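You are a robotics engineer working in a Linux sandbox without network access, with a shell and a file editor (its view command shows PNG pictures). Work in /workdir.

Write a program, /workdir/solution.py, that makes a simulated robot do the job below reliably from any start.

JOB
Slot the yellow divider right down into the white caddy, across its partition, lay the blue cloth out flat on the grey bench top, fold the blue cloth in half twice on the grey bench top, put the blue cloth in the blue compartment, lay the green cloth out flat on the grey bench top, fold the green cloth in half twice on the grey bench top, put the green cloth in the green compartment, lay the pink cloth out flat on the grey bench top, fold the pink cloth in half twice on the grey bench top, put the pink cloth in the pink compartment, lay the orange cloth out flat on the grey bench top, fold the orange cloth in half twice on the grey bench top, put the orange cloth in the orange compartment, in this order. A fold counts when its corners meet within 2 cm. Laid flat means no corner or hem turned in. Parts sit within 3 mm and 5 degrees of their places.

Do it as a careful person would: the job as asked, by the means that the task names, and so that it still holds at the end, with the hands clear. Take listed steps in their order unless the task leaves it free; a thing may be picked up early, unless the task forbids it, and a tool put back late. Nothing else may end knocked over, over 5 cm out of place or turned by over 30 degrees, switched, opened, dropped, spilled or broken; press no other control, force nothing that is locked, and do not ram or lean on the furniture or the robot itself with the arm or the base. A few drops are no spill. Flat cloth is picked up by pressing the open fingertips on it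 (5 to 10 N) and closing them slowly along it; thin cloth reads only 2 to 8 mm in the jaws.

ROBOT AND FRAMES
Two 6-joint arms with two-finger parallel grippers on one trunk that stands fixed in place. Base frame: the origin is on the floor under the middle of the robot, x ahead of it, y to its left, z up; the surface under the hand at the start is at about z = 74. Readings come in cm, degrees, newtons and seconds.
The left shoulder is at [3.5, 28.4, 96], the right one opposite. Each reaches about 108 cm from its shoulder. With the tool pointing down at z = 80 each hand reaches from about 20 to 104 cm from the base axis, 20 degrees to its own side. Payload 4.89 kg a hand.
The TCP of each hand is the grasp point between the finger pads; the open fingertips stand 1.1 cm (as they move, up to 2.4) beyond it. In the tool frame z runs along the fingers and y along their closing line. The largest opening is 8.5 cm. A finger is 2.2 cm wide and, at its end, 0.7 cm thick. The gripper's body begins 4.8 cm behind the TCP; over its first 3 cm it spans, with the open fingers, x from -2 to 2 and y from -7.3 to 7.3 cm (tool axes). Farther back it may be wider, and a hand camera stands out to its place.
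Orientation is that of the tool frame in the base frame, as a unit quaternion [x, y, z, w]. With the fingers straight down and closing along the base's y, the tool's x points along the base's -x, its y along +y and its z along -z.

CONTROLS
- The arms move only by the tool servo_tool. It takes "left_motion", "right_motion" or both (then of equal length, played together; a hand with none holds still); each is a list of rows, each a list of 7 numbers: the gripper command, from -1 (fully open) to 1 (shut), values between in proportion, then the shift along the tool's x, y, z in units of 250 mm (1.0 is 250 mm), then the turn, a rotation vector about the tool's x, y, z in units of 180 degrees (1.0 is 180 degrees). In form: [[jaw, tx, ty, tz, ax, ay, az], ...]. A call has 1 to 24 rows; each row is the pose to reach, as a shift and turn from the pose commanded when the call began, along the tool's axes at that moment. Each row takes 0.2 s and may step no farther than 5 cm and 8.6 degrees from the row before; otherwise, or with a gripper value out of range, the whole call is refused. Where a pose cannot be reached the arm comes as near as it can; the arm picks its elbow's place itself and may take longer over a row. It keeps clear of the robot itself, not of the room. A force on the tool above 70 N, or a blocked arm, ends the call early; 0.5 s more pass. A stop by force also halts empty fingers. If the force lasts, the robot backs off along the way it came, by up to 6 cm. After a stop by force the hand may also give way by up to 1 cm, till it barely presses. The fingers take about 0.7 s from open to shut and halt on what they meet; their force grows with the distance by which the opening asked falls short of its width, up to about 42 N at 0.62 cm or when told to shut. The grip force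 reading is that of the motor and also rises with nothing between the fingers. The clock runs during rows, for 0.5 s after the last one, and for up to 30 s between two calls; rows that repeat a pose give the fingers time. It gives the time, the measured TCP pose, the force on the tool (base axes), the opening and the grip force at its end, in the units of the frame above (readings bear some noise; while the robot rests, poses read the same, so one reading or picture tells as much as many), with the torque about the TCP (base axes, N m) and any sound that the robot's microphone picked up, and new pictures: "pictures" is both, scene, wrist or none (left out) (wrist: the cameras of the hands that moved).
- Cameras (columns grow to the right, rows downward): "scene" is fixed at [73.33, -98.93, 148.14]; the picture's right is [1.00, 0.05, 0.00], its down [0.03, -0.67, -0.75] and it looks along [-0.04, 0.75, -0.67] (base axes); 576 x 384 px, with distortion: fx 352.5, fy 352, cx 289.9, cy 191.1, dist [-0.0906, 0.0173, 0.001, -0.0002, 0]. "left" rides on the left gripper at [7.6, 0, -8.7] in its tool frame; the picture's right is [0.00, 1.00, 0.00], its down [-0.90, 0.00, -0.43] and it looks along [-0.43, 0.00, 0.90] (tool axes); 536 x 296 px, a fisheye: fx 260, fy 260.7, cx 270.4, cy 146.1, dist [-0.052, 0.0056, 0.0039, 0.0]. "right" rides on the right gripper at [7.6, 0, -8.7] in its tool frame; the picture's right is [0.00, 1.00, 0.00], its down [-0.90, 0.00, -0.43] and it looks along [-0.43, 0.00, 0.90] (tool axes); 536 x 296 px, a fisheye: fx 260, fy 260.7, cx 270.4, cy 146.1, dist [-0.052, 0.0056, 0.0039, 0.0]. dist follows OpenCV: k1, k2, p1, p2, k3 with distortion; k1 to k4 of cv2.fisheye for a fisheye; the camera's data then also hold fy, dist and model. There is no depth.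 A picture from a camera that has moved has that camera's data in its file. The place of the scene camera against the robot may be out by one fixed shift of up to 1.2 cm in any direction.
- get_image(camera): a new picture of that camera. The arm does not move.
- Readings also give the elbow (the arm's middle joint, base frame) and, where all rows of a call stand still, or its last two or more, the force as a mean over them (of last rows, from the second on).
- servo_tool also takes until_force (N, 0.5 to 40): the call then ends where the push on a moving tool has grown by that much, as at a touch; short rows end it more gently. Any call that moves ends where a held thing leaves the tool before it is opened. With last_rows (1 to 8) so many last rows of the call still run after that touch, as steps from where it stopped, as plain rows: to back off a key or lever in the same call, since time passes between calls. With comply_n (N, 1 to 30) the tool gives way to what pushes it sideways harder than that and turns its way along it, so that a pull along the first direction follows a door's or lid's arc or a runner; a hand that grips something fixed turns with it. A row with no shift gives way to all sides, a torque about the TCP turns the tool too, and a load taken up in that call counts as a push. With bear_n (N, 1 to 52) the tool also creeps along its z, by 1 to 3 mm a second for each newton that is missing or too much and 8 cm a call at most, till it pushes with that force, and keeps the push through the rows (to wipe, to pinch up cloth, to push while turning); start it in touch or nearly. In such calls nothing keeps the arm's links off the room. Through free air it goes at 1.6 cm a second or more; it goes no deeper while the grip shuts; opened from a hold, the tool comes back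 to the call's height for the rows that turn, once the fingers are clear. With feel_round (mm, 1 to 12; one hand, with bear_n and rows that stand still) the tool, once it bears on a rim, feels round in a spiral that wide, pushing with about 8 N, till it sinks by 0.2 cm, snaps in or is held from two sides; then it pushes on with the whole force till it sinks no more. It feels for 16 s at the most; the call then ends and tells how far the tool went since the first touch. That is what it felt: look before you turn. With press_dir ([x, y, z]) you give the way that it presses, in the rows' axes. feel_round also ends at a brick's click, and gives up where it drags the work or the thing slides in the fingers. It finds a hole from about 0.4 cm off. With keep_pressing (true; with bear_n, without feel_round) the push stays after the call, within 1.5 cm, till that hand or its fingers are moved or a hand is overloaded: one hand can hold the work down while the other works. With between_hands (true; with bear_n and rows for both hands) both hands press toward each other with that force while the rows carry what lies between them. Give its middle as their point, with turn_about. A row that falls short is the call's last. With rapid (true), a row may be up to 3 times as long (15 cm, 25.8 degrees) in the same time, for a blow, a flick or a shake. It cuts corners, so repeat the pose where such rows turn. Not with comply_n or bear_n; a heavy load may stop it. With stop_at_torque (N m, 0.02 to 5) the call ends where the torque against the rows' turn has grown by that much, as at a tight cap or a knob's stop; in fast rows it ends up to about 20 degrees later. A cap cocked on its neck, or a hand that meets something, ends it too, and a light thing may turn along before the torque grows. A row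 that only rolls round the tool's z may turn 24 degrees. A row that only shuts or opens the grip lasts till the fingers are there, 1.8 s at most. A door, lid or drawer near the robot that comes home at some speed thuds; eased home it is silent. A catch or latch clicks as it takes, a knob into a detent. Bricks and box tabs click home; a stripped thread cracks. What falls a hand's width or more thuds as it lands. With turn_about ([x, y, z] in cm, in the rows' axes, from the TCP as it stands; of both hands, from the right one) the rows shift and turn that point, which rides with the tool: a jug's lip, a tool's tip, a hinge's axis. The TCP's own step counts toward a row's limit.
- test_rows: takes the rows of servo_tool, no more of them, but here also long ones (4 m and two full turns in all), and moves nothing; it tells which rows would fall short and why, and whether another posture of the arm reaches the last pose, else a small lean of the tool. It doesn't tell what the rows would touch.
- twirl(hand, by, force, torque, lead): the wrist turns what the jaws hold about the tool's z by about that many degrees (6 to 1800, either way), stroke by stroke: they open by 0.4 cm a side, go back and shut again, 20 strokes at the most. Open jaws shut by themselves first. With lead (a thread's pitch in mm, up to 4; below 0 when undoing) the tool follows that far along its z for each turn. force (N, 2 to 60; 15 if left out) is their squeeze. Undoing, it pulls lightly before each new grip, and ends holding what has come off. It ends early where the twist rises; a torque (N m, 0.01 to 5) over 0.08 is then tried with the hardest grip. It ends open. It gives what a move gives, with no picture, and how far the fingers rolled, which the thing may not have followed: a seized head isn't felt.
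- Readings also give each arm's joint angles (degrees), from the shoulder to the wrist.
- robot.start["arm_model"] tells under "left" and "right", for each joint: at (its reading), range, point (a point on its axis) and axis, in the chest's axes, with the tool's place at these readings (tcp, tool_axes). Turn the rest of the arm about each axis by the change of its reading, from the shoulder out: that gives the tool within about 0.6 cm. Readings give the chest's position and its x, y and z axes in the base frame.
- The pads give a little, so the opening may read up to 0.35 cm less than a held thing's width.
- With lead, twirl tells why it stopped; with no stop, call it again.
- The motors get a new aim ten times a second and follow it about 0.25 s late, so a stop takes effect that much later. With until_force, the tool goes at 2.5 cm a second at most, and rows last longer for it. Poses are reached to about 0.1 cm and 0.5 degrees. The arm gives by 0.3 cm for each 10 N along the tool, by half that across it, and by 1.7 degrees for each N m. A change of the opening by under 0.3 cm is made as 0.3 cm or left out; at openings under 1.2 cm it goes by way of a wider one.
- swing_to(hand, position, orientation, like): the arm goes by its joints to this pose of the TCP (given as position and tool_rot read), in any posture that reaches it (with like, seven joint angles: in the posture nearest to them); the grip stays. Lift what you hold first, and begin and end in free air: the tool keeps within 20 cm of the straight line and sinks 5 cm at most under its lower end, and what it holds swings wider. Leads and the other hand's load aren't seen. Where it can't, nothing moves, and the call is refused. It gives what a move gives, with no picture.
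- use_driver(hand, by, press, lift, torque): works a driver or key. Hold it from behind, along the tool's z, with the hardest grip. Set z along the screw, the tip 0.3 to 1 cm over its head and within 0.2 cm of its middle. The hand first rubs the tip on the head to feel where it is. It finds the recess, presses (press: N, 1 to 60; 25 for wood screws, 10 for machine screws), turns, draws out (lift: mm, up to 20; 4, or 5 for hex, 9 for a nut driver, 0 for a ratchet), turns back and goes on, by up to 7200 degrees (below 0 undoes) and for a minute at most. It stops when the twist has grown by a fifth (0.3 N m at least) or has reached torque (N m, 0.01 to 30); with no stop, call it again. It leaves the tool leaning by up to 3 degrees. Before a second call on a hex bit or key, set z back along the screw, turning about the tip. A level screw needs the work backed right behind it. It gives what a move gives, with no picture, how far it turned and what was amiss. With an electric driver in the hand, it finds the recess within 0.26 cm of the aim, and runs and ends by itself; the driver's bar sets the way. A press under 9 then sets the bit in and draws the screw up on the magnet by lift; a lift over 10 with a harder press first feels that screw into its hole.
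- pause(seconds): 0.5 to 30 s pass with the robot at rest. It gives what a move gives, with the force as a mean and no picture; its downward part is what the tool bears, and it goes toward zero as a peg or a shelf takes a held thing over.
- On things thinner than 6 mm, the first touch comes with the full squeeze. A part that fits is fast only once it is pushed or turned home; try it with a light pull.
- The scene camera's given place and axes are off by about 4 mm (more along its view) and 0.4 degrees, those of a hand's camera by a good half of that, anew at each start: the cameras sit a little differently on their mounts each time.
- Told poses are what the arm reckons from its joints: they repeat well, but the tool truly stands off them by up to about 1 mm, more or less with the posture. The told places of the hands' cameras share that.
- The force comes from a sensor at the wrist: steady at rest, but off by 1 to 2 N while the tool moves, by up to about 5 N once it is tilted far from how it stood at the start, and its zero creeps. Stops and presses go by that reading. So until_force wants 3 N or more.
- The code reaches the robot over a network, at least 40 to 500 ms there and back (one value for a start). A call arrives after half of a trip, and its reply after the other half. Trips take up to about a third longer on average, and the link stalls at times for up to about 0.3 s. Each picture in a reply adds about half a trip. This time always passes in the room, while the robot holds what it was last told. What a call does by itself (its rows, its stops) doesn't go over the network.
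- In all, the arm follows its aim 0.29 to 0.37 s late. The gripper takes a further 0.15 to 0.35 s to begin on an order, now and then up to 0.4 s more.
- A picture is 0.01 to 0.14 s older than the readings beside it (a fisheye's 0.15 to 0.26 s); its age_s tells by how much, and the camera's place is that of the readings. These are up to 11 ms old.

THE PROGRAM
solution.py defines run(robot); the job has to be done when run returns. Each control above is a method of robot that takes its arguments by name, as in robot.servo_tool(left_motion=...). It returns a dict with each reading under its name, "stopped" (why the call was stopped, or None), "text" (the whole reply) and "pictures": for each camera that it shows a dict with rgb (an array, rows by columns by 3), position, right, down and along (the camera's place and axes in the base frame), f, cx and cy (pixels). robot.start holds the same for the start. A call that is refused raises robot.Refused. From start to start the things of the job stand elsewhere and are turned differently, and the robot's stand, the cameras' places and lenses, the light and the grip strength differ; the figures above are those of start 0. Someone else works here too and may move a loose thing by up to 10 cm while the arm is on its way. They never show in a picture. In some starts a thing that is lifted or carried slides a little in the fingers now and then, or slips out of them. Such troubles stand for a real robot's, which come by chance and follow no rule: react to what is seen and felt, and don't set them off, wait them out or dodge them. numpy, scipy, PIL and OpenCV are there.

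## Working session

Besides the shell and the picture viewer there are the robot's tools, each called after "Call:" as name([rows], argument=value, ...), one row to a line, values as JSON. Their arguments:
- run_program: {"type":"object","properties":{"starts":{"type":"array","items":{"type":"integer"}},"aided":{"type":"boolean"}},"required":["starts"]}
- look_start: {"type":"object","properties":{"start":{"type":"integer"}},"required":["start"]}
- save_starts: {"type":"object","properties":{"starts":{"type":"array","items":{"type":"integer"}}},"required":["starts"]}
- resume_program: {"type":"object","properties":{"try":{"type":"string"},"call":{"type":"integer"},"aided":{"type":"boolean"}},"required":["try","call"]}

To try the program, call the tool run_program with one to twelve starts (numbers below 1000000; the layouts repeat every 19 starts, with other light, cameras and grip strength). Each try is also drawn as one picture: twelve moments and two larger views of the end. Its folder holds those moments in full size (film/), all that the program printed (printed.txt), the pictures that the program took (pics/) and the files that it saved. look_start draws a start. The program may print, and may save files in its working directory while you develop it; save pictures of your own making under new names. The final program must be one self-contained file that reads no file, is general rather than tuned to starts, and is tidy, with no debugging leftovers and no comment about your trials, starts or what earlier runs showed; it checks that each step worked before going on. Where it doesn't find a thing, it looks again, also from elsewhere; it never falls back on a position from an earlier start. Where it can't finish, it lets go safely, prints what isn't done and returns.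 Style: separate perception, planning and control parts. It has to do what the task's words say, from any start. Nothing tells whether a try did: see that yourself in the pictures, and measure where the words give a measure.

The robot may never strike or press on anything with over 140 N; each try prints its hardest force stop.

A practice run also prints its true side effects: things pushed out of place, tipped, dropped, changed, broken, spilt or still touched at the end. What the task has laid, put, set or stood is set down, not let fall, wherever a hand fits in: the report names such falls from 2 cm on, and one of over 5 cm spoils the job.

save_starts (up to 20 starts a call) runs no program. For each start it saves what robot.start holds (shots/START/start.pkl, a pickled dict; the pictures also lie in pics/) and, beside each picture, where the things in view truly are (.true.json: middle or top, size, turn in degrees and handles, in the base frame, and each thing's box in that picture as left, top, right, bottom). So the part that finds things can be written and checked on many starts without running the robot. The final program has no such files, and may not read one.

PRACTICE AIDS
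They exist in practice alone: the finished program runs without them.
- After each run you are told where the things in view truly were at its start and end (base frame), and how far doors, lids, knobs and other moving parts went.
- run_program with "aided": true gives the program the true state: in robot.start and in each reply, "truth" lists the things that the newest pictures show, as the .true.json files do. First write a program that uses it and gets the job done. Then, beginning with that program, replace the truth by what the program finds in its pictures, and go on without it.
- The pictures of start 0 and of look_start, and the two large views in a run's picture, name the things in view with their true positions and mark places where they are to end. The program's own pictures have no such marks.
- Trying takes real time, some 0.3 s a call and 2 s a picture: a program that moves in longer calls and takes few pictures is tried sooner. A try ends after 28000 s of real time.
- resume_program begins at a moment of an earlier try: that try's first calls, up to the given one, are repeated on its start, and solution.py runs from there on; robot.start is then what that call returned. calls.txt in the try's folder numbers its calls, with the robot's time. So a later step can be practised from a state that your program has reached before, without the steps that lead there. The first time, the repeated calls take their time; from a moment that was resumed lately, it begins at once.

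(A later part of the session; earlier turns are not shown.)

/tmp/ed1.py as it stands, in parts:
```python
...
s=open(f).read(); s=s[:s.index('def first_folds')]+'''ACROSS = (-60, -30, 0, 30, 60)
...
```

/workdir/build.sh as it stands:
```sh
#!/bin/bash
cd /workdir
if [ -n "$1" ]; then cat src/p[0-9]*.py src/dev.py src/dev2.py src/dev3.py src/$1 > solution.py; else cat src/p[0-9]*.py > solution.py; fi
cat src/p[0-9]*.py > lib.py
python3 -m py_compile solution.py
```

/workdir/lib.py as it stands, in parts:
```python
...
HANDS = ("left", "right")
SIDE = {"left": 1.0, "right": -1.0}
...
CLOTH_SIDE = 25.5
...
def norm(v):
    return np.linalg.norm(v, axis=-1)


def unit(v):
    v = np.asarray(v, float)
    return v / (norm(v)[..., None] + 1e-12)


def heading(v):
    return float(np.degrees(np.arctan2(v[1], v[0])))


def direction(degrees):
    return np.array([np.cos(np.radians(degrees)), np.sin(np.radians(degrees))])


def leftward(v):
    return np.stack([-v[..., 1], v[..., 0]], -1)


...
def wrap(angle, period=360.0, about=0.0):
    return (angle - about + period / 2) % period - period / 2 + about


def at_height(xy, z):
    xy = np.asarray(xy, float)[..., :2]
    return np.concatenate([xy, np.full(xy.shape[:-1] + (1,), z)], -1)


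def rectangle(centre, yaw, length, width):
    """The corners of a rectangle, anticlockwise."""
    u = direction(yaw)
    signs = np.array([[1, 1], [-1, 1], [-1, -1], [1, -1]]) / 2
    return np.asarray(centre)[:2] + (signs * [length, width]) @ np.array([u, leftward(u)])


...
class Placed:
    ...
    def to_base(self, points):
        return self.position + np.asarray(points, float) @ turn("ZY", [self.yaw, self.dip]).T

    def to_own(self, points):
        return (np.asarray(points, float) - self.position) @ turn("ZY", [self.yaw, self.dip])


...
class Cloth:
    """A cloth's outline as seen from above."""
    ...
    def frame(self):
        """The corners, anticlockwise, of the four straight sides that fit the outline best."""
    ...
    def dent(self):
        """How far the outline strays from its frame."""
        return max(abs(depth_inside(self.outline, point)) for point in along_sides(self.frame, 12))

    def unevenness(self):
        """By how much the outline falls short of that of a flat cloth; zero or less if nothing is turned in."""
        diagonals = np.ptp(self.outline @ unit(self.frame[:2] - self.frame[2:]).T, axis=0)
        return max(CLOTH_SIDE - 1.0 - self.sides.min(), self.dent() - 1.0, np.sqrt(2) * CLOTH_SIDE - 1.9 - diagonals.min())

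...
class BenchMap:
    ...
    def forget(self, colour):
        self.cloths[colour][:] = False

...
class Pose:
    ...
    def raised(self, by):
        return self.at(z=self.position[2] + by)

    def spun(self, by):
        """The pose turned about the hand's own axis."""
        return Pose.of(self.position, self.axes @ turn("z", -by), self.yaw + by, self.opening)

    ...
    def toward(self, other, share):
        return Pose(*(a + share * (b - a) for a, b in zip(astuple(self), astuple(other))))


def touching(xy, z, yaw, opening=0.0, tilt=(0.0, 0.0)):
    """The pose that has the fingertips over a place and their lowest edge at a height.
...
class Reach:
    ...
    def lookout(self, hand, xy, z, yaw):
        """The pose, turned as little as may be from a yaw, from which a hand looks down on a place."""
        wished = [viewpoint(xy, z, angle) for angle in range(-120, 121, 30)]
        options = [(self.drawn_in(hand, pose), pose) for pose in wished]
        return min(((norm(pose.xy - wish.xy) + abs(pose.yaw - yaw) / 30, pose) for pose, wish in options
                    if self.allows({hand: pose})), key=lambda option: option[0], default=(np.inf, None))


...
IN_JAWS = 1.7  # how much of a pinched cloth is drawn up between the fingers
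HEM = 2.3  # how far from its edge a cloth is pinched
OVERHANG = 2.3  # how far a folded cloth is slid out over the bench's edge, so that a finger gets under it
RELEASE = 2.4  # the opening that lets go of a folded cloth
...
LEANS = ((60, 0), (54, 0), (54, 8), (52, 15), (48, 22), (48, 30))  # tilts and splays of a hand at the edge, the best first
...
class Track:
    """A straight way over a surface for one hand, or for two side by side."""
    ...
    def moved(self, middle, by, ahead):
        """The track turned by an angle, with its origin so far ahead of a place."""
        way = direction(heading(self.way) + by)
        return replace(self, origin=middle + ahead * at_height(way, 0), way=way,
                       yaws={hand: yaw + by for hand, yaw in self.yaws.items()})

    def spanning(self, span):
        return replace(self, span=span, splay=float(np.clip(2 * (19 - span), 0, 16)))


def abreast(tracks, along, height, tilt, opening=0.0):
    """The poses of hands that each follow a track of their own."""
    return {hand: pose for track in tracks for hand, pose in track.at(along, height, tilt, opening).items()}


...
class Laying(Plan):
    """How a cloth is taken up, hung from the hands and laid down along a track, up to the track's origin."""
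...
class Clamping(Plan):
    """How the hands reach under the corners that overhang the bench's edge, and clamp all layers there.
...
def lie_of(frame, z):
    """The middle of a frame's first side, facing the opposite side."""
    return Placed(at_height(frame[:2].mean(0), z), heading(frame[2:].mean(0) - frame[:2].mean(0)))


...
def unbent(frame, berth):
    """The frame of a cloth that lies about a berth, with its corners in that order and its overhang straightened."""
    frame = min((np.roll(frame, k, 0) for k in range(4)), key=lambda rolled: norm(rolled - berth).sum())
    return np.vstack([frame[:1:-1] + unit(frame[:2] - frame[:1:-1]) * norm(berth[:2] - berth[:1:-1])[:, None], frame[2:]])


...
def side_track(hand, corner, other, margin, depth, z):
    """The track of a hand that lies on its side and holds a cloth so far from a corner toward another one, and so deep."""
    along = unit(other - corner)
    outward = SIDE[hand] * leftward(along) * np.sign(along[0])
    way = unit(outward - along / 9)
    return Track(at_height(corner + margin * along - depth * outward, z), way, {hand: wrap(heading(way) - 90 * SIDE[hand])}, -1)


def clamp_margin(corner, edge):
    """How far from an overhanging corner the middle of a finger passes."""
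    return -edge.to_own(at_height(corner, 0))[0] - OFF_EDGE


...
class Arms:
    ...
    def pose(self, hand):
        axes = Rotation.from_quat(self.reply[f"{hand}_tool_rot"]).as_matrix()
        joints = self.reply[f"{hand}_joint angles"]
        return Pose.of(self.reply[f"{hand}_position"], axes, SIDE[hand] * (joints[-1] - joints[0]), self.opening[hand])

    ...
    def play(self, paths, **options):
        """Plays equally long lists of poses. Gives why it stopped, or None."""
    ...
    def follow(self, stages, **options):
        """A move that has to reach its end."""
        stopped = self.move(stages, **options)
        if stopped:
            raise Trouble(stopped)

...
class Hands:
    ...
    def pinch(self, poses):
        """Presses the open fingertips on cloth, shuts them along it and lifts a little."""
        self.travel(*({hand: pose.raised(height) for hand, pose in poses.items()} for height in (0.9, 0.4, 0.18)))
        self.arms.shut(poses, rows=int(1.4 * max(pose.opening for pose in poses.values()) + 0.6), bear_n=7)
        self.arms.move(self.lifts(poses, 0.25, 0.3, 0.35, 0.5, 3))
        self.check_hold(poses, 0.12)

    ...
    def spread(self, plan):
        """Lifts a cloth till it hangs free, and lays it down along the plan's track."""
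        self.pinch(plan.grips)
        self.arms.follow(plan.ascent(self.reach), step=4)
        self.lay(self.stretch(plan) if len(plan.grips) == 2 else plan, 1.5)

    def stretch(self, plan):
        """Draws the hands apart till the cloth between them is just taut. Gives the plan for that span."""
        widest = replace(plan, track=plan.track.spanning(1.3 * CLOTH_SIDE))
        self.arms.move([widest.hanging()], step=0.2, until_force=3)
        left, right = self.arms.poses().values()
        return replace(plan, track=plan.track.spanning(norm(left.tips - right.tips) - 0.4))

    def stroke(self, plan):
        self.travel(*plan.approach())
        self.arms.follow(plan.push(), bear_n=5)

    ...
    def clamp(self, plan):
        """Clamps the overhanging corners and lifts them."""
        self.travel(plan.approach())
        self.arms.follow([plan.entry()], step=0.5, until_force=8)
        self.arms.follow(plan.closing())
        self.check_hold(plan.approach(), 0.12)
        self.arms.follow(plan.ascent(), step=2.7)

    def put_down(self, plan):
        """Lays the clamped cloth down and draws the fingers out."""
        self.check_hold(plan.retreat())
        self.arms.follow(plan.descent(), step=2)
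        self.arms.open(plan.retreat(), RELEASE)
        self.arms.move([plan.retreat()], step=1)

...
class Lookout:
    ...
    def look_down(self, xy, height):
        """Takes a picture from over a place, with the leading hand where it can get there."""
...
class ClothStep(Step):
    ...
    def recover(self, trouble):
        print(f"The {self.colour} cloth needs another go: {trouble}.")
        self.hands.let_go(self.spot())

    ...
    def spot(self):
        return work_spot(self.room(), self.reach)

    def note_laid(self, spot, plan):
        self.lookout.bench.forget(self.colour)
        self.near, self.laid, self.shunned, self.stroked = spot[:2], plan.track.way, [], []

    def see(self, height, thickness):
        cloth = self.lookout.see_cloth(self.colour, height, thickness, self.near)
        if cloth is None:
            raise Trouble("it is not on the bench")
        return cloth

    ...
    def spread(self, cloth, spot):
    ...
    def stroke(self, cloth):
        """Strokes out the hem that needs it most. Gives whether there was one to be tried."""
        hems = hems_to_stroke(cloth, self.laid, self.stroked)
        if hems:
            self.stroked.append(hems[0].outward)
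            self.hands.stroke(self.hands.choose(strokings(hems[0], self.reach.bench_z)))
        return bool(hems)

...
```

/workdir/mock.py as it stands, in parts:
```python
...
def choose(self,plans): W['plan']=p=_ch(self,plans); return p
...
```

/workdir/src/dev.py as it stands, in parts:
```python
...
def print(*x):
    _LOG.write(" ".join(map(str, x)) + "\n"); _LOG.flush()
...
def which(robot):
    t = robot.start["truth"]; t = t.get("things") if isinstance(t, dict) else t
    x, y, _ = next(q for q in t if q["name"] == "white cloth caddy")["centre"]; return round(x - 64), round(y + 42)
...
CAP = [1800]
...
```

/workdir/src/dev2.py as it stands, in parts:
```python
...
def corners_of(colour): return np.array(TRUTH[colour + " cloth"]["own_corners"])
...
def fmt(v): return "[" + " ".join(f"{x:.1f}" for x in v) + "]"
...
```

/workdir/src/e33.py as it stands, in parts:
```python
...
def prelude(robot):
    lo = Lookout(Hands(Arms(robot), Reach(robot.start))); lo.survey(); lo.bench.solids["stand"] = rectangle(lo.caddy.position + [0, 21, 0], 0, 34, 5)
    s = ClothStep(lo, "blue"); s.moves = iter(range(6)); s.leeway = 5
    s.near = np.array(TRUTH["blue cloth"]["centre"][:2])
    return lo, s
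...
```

View /workdir/v/a.png

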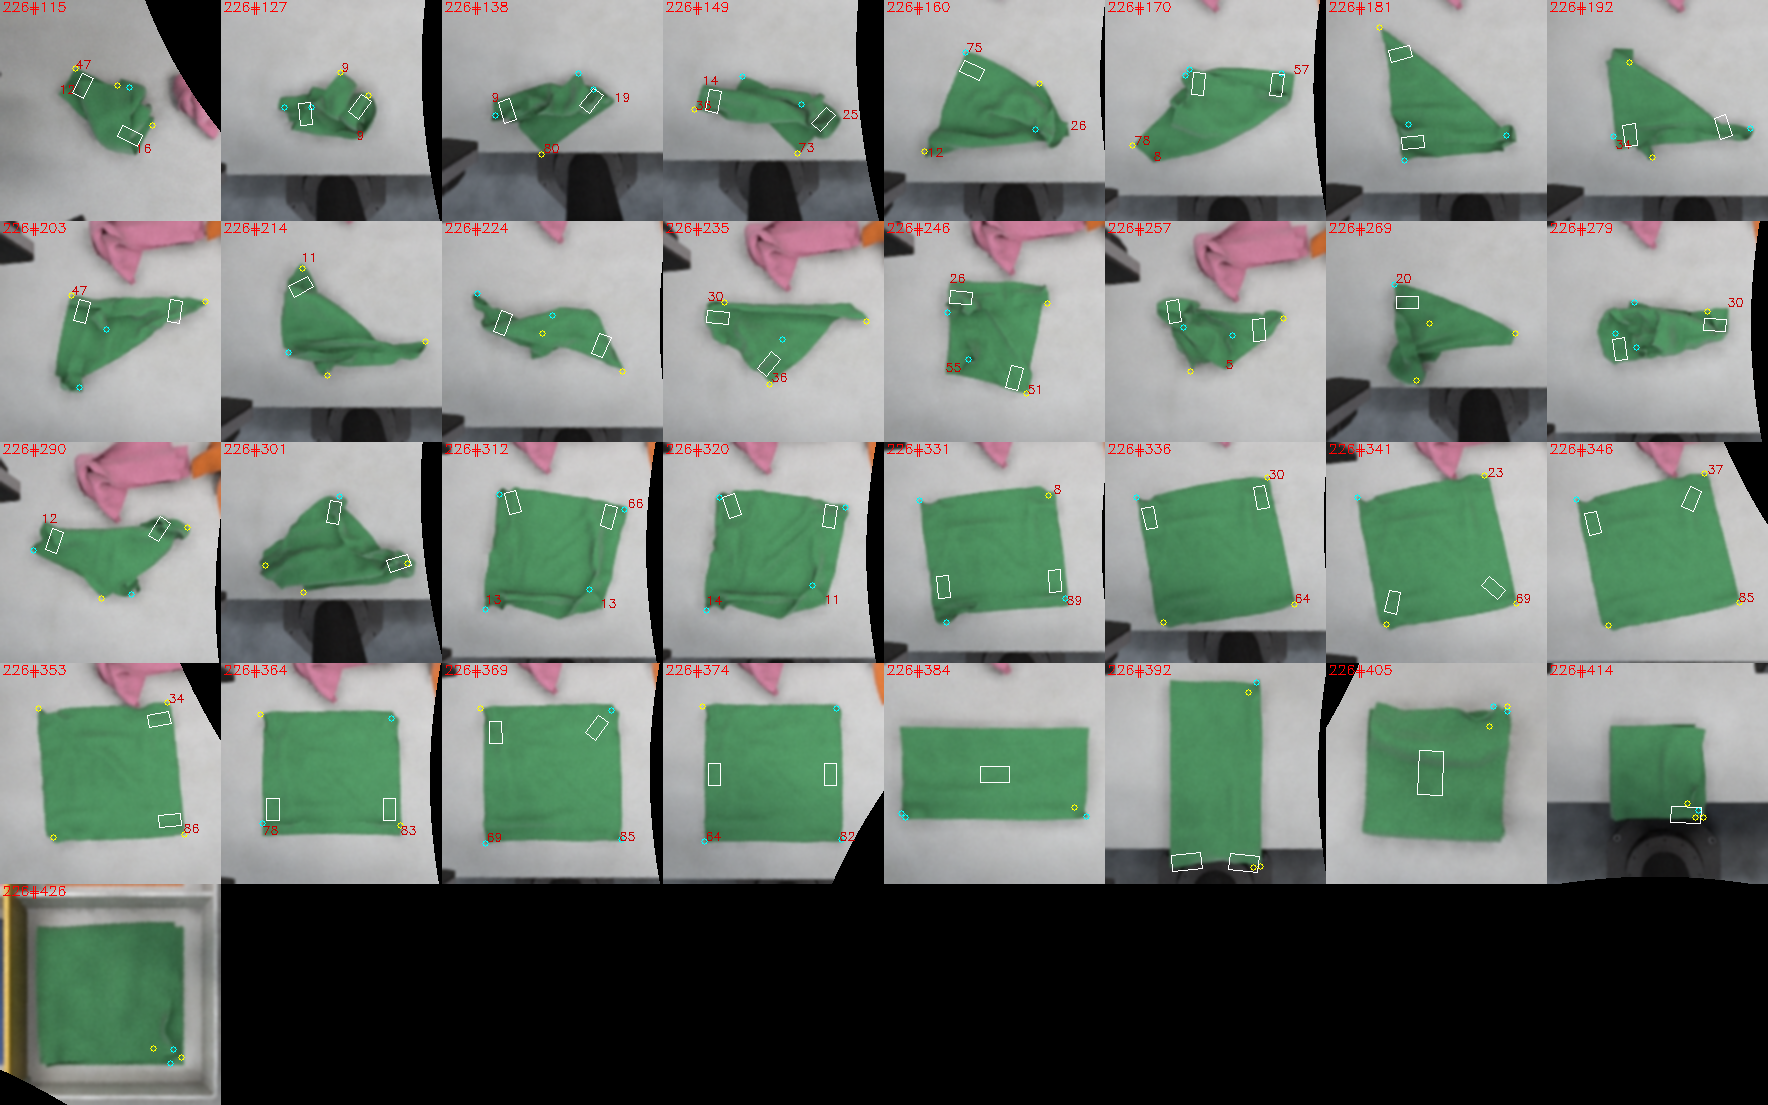

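```bash
cd /workdir && cat mock.py | head -80; cat rr.sh; cat fs.py
```

```text
"""Kinematic stand-in for the robot: runs solution.py to catch coding slips."""
import sys,os,pickle,copy,runpy,numpy as np,cv2
from scipy.spatial.transform import Rotation as R
S=int(sys.argv[1]); start=pickle.load(open(f'/workdir/shots/{S}/start.pkl','rb'))
OFF=np.array([(0,0),(0,5),(-5,0),(-15,0),(-10,0),(-5,0),(0,10),(5,0),(0,5),(-10,5),(0,0),(0,-5),(-10,0),(5,5),(5,5),(-5,0),(-10,5),(-10,-5),(5,-10)][S])
os.makedirs('/tmp/mock',exist_ok=True); os.chdir('/tmp/mock'); sys.path.insert(0,'/workdir'); import solution as L
rng=np.random.default_rng(S)
COL=dict(blue=(70,105,185),green=(75,150,95),pink=(205,125,155),orange=(200,105,55),yellow=(200,150,30))
cad=np.array([64,-42])+OFF; W={'div':L.Placed(np.r_[cad+[0,21],77.2],0.)}
cl={c:L.rectangle(np.array(p)+OFF,a,19,11) for c,p,a in(('blue',(55,20),80),('green',(76,32),30),('pink',(86,10),70),('orange',(87,-11),100))}
def render(pic):
    v=L.View.__new__(L.View); v.data=pic; v.place(np.zeros(6)); im=np.full((pic['rgb'].shape[0]*3,pic['rgb'].shape[1]*3,3),60,np.uint8)
    def poly(P,c,hull=False):
        Q=np.vstack([np.linspace(a,b,40) for a,b in zip(P,np.roll(P,-1,0))]); cv2.fillPoly(im,[np.round((v.project(Q)*3+1)*8).astype(np.int32)],c,cv2.LINE_8,3)
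    poly(L.at_height(L.rectangle(np.array([77.5,0])+OFF,0,70,140),74),(180,180,180))
    for c,m in L.LABELS.items():
        poly(L.at_height(L.rectangle(cad+m,0,13,13),74.45),COL[c]); poly(L.at_height(L.rectangle(cad+m,0,1.5,7),74.45),(200,200,200))
    poly(L.at_height(L.rectangle(cad+[0,21],0,22,5),74.5),(50,50,50))
    for c,P in cl.items(): poly(L.at_height(P,74.2),COL[c])
    B=W['div'].to_base(L.BOX_CORNERS*L.DIVIDER_SIZE)
    for f in((0,1,5,4),(2,3,7,6),(1,3,7,5)): poly(B[list(f)],COL['yellow'])
    return cv2.resize(im,None,fx=1/3,fy=1/3,interpolation=cv2.INTER_AREA)
class Robot:
    class Refused(Exception): pass
    def __init__(s):
        s.shut={}; s.r=dict(start); s.start=start; s.Rm={h:R.from_quat(start[h+'_tool_rot']).as_matrix() for h in L.HANDS}
        start['truth']=[dict(name='white cloth caddy',centre=[*cad,76],yaw=0)]
        for p in start['pictures'].values(): p['rgb']=render(p)
    def servo_tool(s,**k):
        r=dict(s.r); r['stopped']=None; r['pictures']={}; n=set()
        for h in L.HANDS:
            if h+'_motion' not in k: continue
            rows=np.array(k[h+'_motion']); n.add(len(rows)); assert 1<=len(rows)<=24 and len(n)==1 and abs(rows[:,0]).max()<=1
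            p0,R0=np.array(r[h+'_position']),s.Rm[h]; pp,Rp=p0,R0; j=list(r[h+'_joint angles'])
            for row in rows:
                p=p0+R0@row[1:4]*25; Rn=R0@R.from_rotvec(row[4:]*np.pi).as_matrix(); rv=R.from_matrix(Rp.T@Rn).as_rotvec(degrees=True)
                assert np.linalg.norm(p-pp)<=5 and (np.linalg.norm(rv)<=8.6 or np.linalg.norm(rv[:2])<1e-3 and abs(rv[2])<24),(p-pp,rv)
                assert not(row[0]<1 and s.shut.get(h) and p[2]>83 and 'force' not in str(s.r.get('stopped')) and s.shut[h]=='pinch'),'opened in the air'
                s.shut[h]=row[0]==1 and ('pinch' if 'bear_n' in k and rows[0,0]<1 else s.shut.get(h) or 1)
                j[-1]+=L.SIDE[h]*L.wrap(L.heading(Rn[:,0])-L.heading(Rp[:,0])); pp,Rp=p,Rn
            s.Rm[h]=Rp; r[h+'_position']=pp.round(2).tolist(); r[h+'_tool_rot']=R.from_matrix(Rp).as_quat().tolist(); r[h+'_joint angles']=j
            r[h+'_gripper_width']=max((1-rows[-1,0])*4.25,0.6)
        r['clock']=round(r['clock']+0.2*len(rows)+0.9,1)
        if k.get('until_force') in (4,8.5): r['right_position'][2]+=1; r['stopped']='force'
        if k.get('until_force')==3 and len(k)==3: r['stopped']='force'
        s.r=r; return r
    def test_rows(s,**k): assert all(len(v)<=24 for v in k.values()); return dict(text='ok',stopped=None)
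    def pause(s,seconds): return s.r
    def get_image(s,camera):
        p=dict(start['pictures'][camera])
        if camera!='scene':
            M=s.Rm[camera]; p.update(position=s.r[camera+'_position']+M@[7.6,0,-8.7],right=M@[0,1,0],down=M@[-.903,0,-.43],along=M@[-.43,0,.903])
        p['rgb']=render(p); return dict(pictures={camera:p},truth=[dict(name=c+' cloth',centre=[*P.mean(0),74.2],own_corners=L.at_height(P,74.1).round(1).tolist(),lies_open=1,top_z=75) for c,P in cl.items()])
def hook(name,f):
    o=getattr(L.Hands,name)
    def w(self,*a,**k): r=o(self,*a,**k); f(*a); return r
    setattr(L.Hands,name,w)
BAD=0.25*(len(sys.argv)>2)
def put(p,back,l,w,c=None):
    t=p.track; m=np.mean([g.xy for g in p.grips.values()],0); c=max(cl,key=lambda c:L.depth_inside(cl[c],m))
    cl[c]=L.rectangle(t.origin[:2]-back*t.way,L.heading(t.way),l,w); W['c']=c
    if BAD and c=='green' and 'p' not in W: W['p']=1; cl['pink']=L.rectangle(np.array([66,-3])+OFF,20,22,12)
def laid(p,*a):
    if p.free<12: put(p,p.free-5.7,12.7+3*(rng.random()<BAD),25.3)
    else: put(p,p.free-12.7,*([rng.choice([25.3,22.7]),25.3] if len(p.grips)==2 else [24,14]))
hook('lay',laid)
_ch=L.Hands.choose
def choose(self,plans): W['plan']=p=_ch(self,plans); return p
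L.Hands.choose=choose
_op=L.Arms.open
def opened(self,hands,o):
    _op(self,hands,o); p=W.get('plan')
    if isinstance(p,L.Flipping): cl[W['c']]=L.rectangle(np.mean([g.origin for g in p.goals],0)-[5.1,0,0],0,12.7+3*(rng.random()<BAD),12.7)
    if isinstance(p,L.Stowing): cl[W['c']]=L.rectangle(cad+L.LABELS[W['c']],0,12.7+4*(rng.random()<BAD),12.7)
L.Arms.open=opened
hook('slot',lambda *a:W.update(div=L.Placed(np.r_[cad,77.0],0.)))
def stroked(t,*a):
    if isinstance(t,L.Sliding): cl[W['c']]=(cl[W['c']]-t.first.xy)@L.turn('z',t.last.yaw-t.first.yaw)[:2,:2].T+t.last.xy
    if 'c' in W and 540<abs(L.area(cl[W['c']])) and rng.random()<0.5: cl[W['c']]=L.rectangle(cl[W['c']].mean(0),0,25.3,25.3)
hook('stroke',stroked)
#!/bin/bash
for d in runs/$1_*; do echo -n "${d: -3} "; grep -h "^RES" $d/log.txt | sed -E "s/[(),']//g" | cut -c5-200; done
"""one line per cloth for full runs"""
import sys,glob,re
for f in sorted(glob.glob(f"runs/{sys.argv[1]}*/log.txt")):
    out=[f.split("/")[1][9:]]; col=None; t=""
    for l in open(f):
        l=l.rstrip(); p=l.split()
        if l.startswith("  #"):
            m=re.search(r" t=([\d.]+)",l); t=m.group(1) if m else t
        if l.startswith("SEE"):
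            if p[2]!=col: col=p[2]; out.append(f"\n  {col[0].upper()}@{float(t):.0f}")
            m=re.search(r"T \[(.*?)\] \[(.*?)\]",l); d=sorted(map(float,m.group(1).split())) if m else None; th=float(p[3])
            if th<0.3: out.append(p[6].lstrip("0") if "T" not in p else f"{p[6]}"+(f"({d[0]},{d[4]})" if d and float(p[6][1:])<0.45 else ""))
            elif th<0.5: last=f"#{p[1]}"+(f"={d[1]}" if d else "")
            elif th<0.8: last=f"#{p[1]}"+(f"={d[-1]}" if d else "")
            else: out.append(f"STOW#{p[1]}"+(f"={d[-1]} {p[-1]}" if d else "")+" "+p[5])
        elif l.startswith("PLAN"):
            q=l.split("| ")[1].split()[0]; out.append({"st":"s","sl":">","cl":q[5:]}.get(q[:2],f"[{q}]"))
        elif l.startswith("E"): out.append(("F1" if len(p)==1 else "F2")+last+" "+p[0])
        elif l.startswith("VAR"): out.append(l[4:])
        elif l.startswith(("The ","Giving","Not done")): out.append("!"+l.split("go: ")[-1].split("; the comm")[0].replace("the corners of the ","")[:90])
    print(*out,"t",t)
```

```bash
cd /workdir && grep -n -B4 -A1 "row 10" runs/046_start212/log.txt | grep -v "^.*needs" | cut -c1-330 | head -14; grep -h "clamp>follow" runs/046_start226/log.txt | cut -c1-250 | head -2;  grep -h "row 10" runs/046_start21[28]/log.txt | grep "#" | cut -c1-230
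```

```text
61-  L0.47
62-  #50 113s t=125.5 do>carry_in>slot | r [47.65, -41.23, 82.65] F[-0.5, -0.4, 0.2] w0.4 g22.2
63-  #51 119s t=131.3 do>carry_in>slot | r [47.95, -41.57, 82.07] F[-1.1, -1.6, 1.2] w0.4 g22.7
64-  #52 125s t=137.0 do>carry_in>slot | r [47.58, -41.37, 81.27] F[0.6, 0.1, 6.2] w0.4 g22.4
65:  #53 128s t=139.9 do>carry_in>slot | r [47.72, -41.43, 81.2] F[-0.8, -0.7, 1.8] w0.4 g21.8 >> ["stopped in row 10 (right hand): the force on the tool changed by as much as was asked; the commanded pose now lies on the row's line, as far along as the tool got"]
66-VAR SLOT 1.94 139.9
--
209-SEE 163 blue 0.4 | t432 [25.3 12.5 25.6 12.8] d0.3 | T [25.4 0.4 25.1 0.6 25.7 24.8] [-1.   0.9  1.1  1.1] 0.5 top1.5
210-  #164 test 13 every row is in reach
211-PLAN 163 [('l', 25.8, 4.5, 5.2, -22.0), ('r', 25.9, -3.7, -6.8, -22.0)] | clamp48/22 y0 150
212-  #165 524s t=439.2 clamp>travel>follow | l [27.12, 8.54, 76.64] F[4.0, 1.8, -2.2] w6.12 g0.1 | r [26.99, -7.92, 76.72] F[-1.7, -1.8, 1.1] w6.31 g0.1
213:  #166 527s t=442.4 fold_again>clamp>follow | l [26.12, 5.16, 73.98] F[-0.3, 3.5, -0.6] w6.16 g0.7 | r [26.24, -4.47, 73.88] F[-3.8, -1.8, 1.6] w6.31 g0.0 >> ["stopped in row 10 (left hand): the force on the tool changed by as much as was asked; the commanded pose now lies on the row's line, as far along as the tool got"]
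214-W [6.16, 6.31]
216-  #167 532s t=445.1 do>recover>let_go>open | l [26.36, 4.94, 74.59] F[2.72, -4.59, 13.71] w3.37 g10.7 | r [26.46, -4.21, 74.64] F[2.03, 5.97, 18.93] w3.41 g12.8
  #84 308s t=221.6 fold_again>clamp>follow | l [31.22, 4.45, 73.94] F[0.2, -1.0, 0.1] w6.22 g0.1 | r [31.21, -4.38, 73.89] F[0.1, -0.2, -0.3] w6.1 g0.0
  #85 315s t=224.7 fold_again>clamp>follow | l [31.04, 5.66, 75.93] F[0.2, -7.0, 3.3] w0.3 g39.7 | r [31.11, -5.71, 75.98] F[0.1, 6.7, 1.7] w0.22 g40.0
  #53 128s t=139.9 do>carry_in>slot | r [47.72, -41.43, 81.2] F[-0.8, -0.7, 1.8] w0.4 g21.8 >> ["stopped in row 10 (right hand): the force on the tool changed by as much as was asked; the commanded pose now lies on the row's line,
  #166 527s t=442.4 fold_again>clamp>follow | l [26.12, 5.16, 73.98] F[-0.3, 3.5, -0.6] w6.16 g0.7 | r [26.24, -4.47, 73.88] F[-3.8, -1.8, 1.6] w6.31 g0.0 >> ["stopped in row 10 (left hand): the force on the tool changed by as muc
  #211 848s t=570.5 spread>spread>stretch | l [67.17, 13.37, 100.37] F[-0.7, -1.0, 0.3] w0.29 g26.2 | r [67.18, -8.33, 100.29] F[0.2, 1.7, 0.9] w0.29 g25.6 >> ["stopped in row 10 (right hand): the force on the tool changed by as m
  #250 1012s t=669.9 fold_again>clamp>follow | l [26.19, 5.28, 74.09] F[3.6, 2.0, -2.2] w6.12 g0.1 | r [26.28, -3.97, 73.94] F[-2.1, -1.5, 1.3] w6.31 g0.0 >> ["stopped in row 10 (left hand): the force on the tool changed by as muc
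  #333 1390s t=884.8 fold_again>clamp>follow | l [26.22, 4.5, 73.91] F[3.6, 2.3, -2.1] w6.2 g0.0 | r [26.19, -4.91, 73.97] F[-1.3, -1.7, 0.6] w6.12 g0.1 >> ["stopped in row 10 (left hand): the force on the tool changed by as much 
  #422 1889s t=1138.5 fold_again>clamp>follow | l [26.25, 4.91, 74.16] F[2.6, 1.0, -1.7] w6.2 g0.1 | r [26.27, -5.56, 74.19] F[-3.3, -1.7, 2.1] w6.25 g0.0 >> ["stopped in row 10 (left hand): the force on the tool changed by as muc
  #521 2354s t=1391.9 fold_again>clamp>follow | l [26.26, 4.21, 73.85] F[0.8, 0.4, -0.4] w6.27 g0.1 | r [26.17, -4.65, 73.92] F[-2.2, -2.2, 2.1] w6.27 g0.1 >> ["stopped in row 10 (right hand): the force on the tool changed by as m
  #13 23s t=26.6 do>see_divider>survey>feel | r [45.74, -28.54, 76.76] F[0.6, -0.4, 0.1] w0.0 g21.7 >> ["stopped in row 10 (right hand): the force on the tool changed by as much as was asked; the commanded pose now lies on the row
  #121 499s t=307.2 spread>spread>stretch | l [77.76, 21.26, 100.45] F[-0.5, -2.4, -1.0] w0.4 g26.5 | r [77.75, 7.84, 100.62] F[0.9, 2.2, 0.3] w0.28 g26.9 >> ["stopped in row 10 (left hand): the force on the tool changed by as muc
  #143 716s t=374.0 spread>spread>stretch | l [77.74, 21.0, 100.57] F[-0.2, -2.0, -1.0] w0.2 g27.3 | r [77.72, 7.98, 100.48] F[0.2, 1.8, 0.2] w0.32 g26.9 >> ["stopped in row 10 (right hand): the force on the tool changed by as muc
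  #439 2350s t=1158.1 spread>spread>stretch | l [74.73, 24.9, 100.35] F[-0.2, -1.3, -1.1] w0.24 g26.8 | r [74.59, 4.89, 100.38] F[0.3, 2.4, 0.7] w0.2 g27.0 >> ["stopped in row 10 (right hand): the force on the tool changed by as m
  #474 2474s t=1241.3 fold_again>clamp>follow | l [31.23, 6.56, 74.02] F[-1.1, 1.3, 0.2] w6.2 g0.1 | r [31.25, -2.76, 73.9] F[1.5, -0.2, -0.8] w6.32 g0.1 >> ["stopped in row 10 (left hand): the force on the tool changed by as much
```

```bash
cd /workdir && sed -n 80,100p mock.py; cat > src/x34.py <<'EOF'
Cloth.unevenness = _un
@dataclass(frozen=True)
class Slide2(Sliding):
    stops: list = None
    def approach(self): return [{h: p.raised(a) for h, p in self.stops[0].items()} for a in (1.5, 0.5, 0)]
    def push(self):
        out = [self.stops[0]]
        for a, b in zip(self.stops, self.stops[1:]):
            n = 2 + int(max(norm(b[h].xy - a[h].xy) for h in a) / 1.7)
            out += [{h: a[h].toward(b[h], s) for h in a} for s in np.linspace(0, 1, n)]
        return out + out[-1:]
    def landmarks(self, reach): return [{h: p.raised(7) for h, p in self.stops[0].items()}, *self.stops]
@dataclass(frozen=True)
class Turning(Flipping):
    def at(self, back, height, spun, along=0.0, opening=0.0):
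        poses = {}
        for track, goal in zip(self.tracks, self.goals):
            (hand,), span = track.yaws, norm(goal.origin - track.origin)
            first, last = (way.at(along, height, tilt, opening)[hand] for way, tilt in ((replace(track, splay=self.splay), self.tilt), (goal, 52)))
            poses[hand] = first.toward(last, max(1 - back / span, 0.03)).spun(SIDE[hand] * spun * self.spin)
        return poses
    def ascent(self): return [self.at(*p, -0.25) for p in ((99, 3, 0.15), (99, 8, 0.4), (99, 15, 0.6), (99, 27, 0.6))]
    def descent(self): return [self.at(*p, -0.1) for p in ((30, 24, .6), (27, 22.5, .62), (24, 21, .65), (12, 12, .8), (2, 3.5, .97), (0, 1.2, 1))]
    def retreat(self): return self.at(0, 1.6, 1, 4.5, RELEASE)
def near_first(c):
    return min((np.roll(c.frame, k, 0) for k in range(4)), key=lambda f: f[:2, 0].sum())
def open_spread(s, c, hem, way, depth=HEM, tilt=40):
    f = near_first(c); z = s.reach.bench_z; spot = s.spot()
    ends = (f[0], f[1]) if hem == "near" else (f[3], f[2]); along = unit(ends[1] - ends[0]); inward = leftward(along) * (1 if hem == "near" else -1)
    swing = wrap(heading(along) + 90); yaws = {h: -90 * SIDE[h] for h in HANDS}; free = CLOTH_SIDE - depth - IN_JAWS
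    grips = {h: touching(e + SIDE[h] * 2.8 * along + depth * inward, z, yaws[h] + swing, 3.6) for h, e in zip(HANDS, ends)}
    track = Track(spot, np.array([way, 0.0]), yaws, way).spanning(np.clip(norm(ends[1] - ends[0]) - 7.1, 9, 19))
    return s.hands.choose([Laying(grips, track.moved(spot + [sh, 0, 0], 0, free - CLOTH_SIDE / 2), free, d, min(t, tilt)) for t, d, sh in itertools.product((40, 25, 10), (7, 4), (0, 3))])
def peek(s, tag):
    c = s.see(48, 0.15); k = corners_of(s.colour); d = sorted(norm(k[i, :2] - k[j, :2]) for i, j in itertools.combinations(range(4), 2))
    OUT.append(f"{tag}#{_N[0]} {c.unevenness():.1f}" + (f"/{d[0]:.1f}/{d[4]:.1f}/z{k[:, 2].max() - 74:.1f}" if c.unevenness() < 0.5 else "")); return c
def pressed(s, c, back):
    f = near_first(c); way = unit(leftward(f[2] - f[3]))
    return Track(at_height(f[2:].mean(0) - back * way, s.reach.bench_z), way, {h: heading(way) - 90 * SIDE[h] for h in HANDS}, 1, 19)
def dangle(s, c):
    t = pressed(s, c, 10.5); e = s.lookout.edge; spot = s.spot(); by = wrap(e.yaw - heading(t.way))
    out = t.moved(e.to_base([5.7, e.to_own(spot)[1], 0]), by, 0); home = t.moved(spot, by, 2.25)
    s.hands.stroke(s.hands.choose([Slide2("left", t.at(0, 0)["left"], home.at(0, 0)["left"], [q.at(0, 0.2, 0, 8.0) for q in (t, out, home)])]))
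def var_a(s, c, hem):
    p = open_spread(s, c, hem, -1); s.hands.spread(p); s.note_laid(s.spot(), p); c = peek(s, "A" + hem[0])
    if c.opened < 0.72: return c
    dangle(s, c); c = peek(s, "d")
    if c.unevenness() > -0.2 and s.stroke(c): c = peek(s, "s")
    return c
def var_c(s, c):
    p = open_spread(s, c, "near", 1); s.hands.spread(p); s.note_laid(s.spot(), p); c = peek(s, "C")
    if c.opened < 0.72: return c
    e = s.lookout.edge; spot = s.spot(); frame = near_first(c)
    own = lie_of(frame, 0); own = replace(own, yaw=heading(leftward(frame[1] - frame[0])))
    berth = e.to_base(own.to_own(at_height(frame, 0)) + [-OVERHANG, e.to_own(spot)[1], 0])[:, :2]
    for _ in range(2):
        ts = [Track(l.to_base([OVERHANG + 6.5, 0, 0]), direction(l.yaw), {h: l.yaw - 90 * SIDE[h] for h in HANDS}, 1, 19) for l in (lie_of(frame, spot[2]), lie_of(berth, spot[2]))]
        s.hands.stroke(s.hands.choose([Slide2("left", ts[0].at(0, 0)["left"], ts[1].at(0, 0)["left"], [q.at(0, 0.2, 0, 8.0) for q in ts])]))
        s.near = berth.mean(0); frame = unbent(s.see(48, 0.15).frame, berth); OUT.append(fmt((frame - berth)[:2, 0]))
        if (abs(frame - berth)[:2] < [0.6, 2.0]).all(): break
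    bed = np.roll(rectangle(spot, 0, CLOTH_SIDE, norm(frame[1] - frame[0])), -1, 0); tracks, goals = [], []
    for hand, near, far, g0, g1 in zip(HANDS, frame[:2], frame[:1:-1], bed[:2], bed[:1:-1]):
        m = clamp_margin(near, e); tracks.append(side_track(hand, near, near + direction(e.yaw), m, HEM + 0.3, spot[2])); goals.append(side_track(hand, g1, g0, m, HEM + 0.3, spot[2]))
    p = s.hands.choose([Turning(tracks, *lean, goals, spin) for lean in LEANS for spin in (160, 150, 140)])
    s.hands.clamp(p); s.hands.put_down(p); s.near = spot[:2]; s.laid = direction(0); s.lookout.bench.forget(s.colour)
    return peek(s, "t")
def var_d(s, c, hem):
    p = open_spread(s, c, hem, -1 if hem == "near" else 1, 4.6, 0); H = s.hands; A = s.arms
    H.pinch(p.grips); A.follow(p.ascent(s.reach), step=4); p = H.stretch(p); at = p.track.at
    A.follow(p.descent()[:3] + [at(-1, 3.4), at(-1, 3.2), at(-1.7, 2.4), at(-2.6, 1.4), at(-3.4, 0.6), at(-2, 0.45), at(0, 0.45), at(2, 0.3)], step=2.7)
    A.play({h: [at(2 + (w - 1.4) / 2, 0.1, 0, w)[h] for w in (1.4, 1.4, 1.4, 2, 2.7, 3.4, 4.1, 4.8, 5.5, 6.2, 6.2)] for h in HANDS}, bear_n=4)
    s.note_laid(s.spot(), p); return peek(s, "D" + hem[0])
def entry(self, share=1.0, sunk=1.0, swing=0.0):
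    tracks = [replace(track, splay=self.splay) for track in self.tracks]
    poses = abreast(tracks, -share * (self.tilt - 34) / 20, -0.3 - (3.9 - self.splay / 35) * sunk, self.tilt, self.OPENING * share)
    return {hand: pose.at(pose.xy - [swing * (0.4 - self.splay / 35) + sunk * self.splay / 90, 0]) for hand, pose in poses.items()}
Clamping.entry = entry
OUT = []
def trial(robot):
    CAP[0] = 800; i = OFFS.index(which(robot)); lo, s = prelude(robot); s.see(38, 0.15); lo.look_down(s.near + [15, -10], 48); lo.edge
    V = [lambda c: var_a(s, c, "far"), lambda c: var_c(s, c), lambda c: var_d(s, c, "far"), lambda c: var_a(s, c, "near"), lambda c: var_c(s, c), lambda c: var_d(s, c, "near")]
    c = s.see(38, 0.15)
    for k in range(i, i + 12):
        try:
            for _ in range(4):
                if c.opened > 0.72 and c.dent() < 3: break
                s.spread(c, s.spot()); c = s.see(48, 0.15)
            if k == i and c.unevenness() > 0 and s.stroke(c): c = s.see(48, 0.15)
            c = V[k % 6](c)
        except Trouble as t:
            OUT.append("!" + str(t)[:30]); s.recover(t); c = s.see(48, 0.15)
        finally:
            print("\nRES", *OUT, "|"); OUT.clear()
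EOF
cat src/eh.txt src/x34.py > src/e34.py; ./build.sh e34.py; for l in 0 3; do python3 mock.py $l; grep RES /tmp/mock/log.txt | head -7; done
```

```text
hook('stroke',stroked)
rb=Robot(); L.run(rb); print('clock',rb.r['clock'])
clock 823.2
RES Af#50 1.8 d#55 -0.7/25.3/35.8/z0.1 |
RES C#66 -0.7/25.2/35.7/z0.1 [-0.0 -0.0] t#82 16.6 |
RES Df#104 -0.7/25.3/35.7/z0.1 |
RES An#115 1.8 d#120 1.8 s#125 1.8 |
RES C#136 1.8 [0.0 0.0] t#152 16.6 |
RES Dn#174 1.8 |
RES Af#185 -0.7/25.3/35.7/z0.1 d#190 -0.7/25.3/35.8/z0.1 |
clock 813.6
RES An#49 -0.7/25.3/35.8/z0.1 d#54 -0.8/25.3/35.7/z0.1 |
RES C#65 1.8 [1.3 1.3] [0.0 0.0] t#86 16.6 |
RES Dn#108 1.8 |
RES Af#119 -0.7/25.3/35.7/z0.1 d#124 -0.8/25.3/35.7/z0.1 |
RES C#135 -0.7/25.2/35.7/z0.1 [-0.0 -0.0] t#151 16.6 |
RES Df#173 1.8 |
RES An#184 1.8 d#189 -0.7/25.3/35.8/z0.1 |
```

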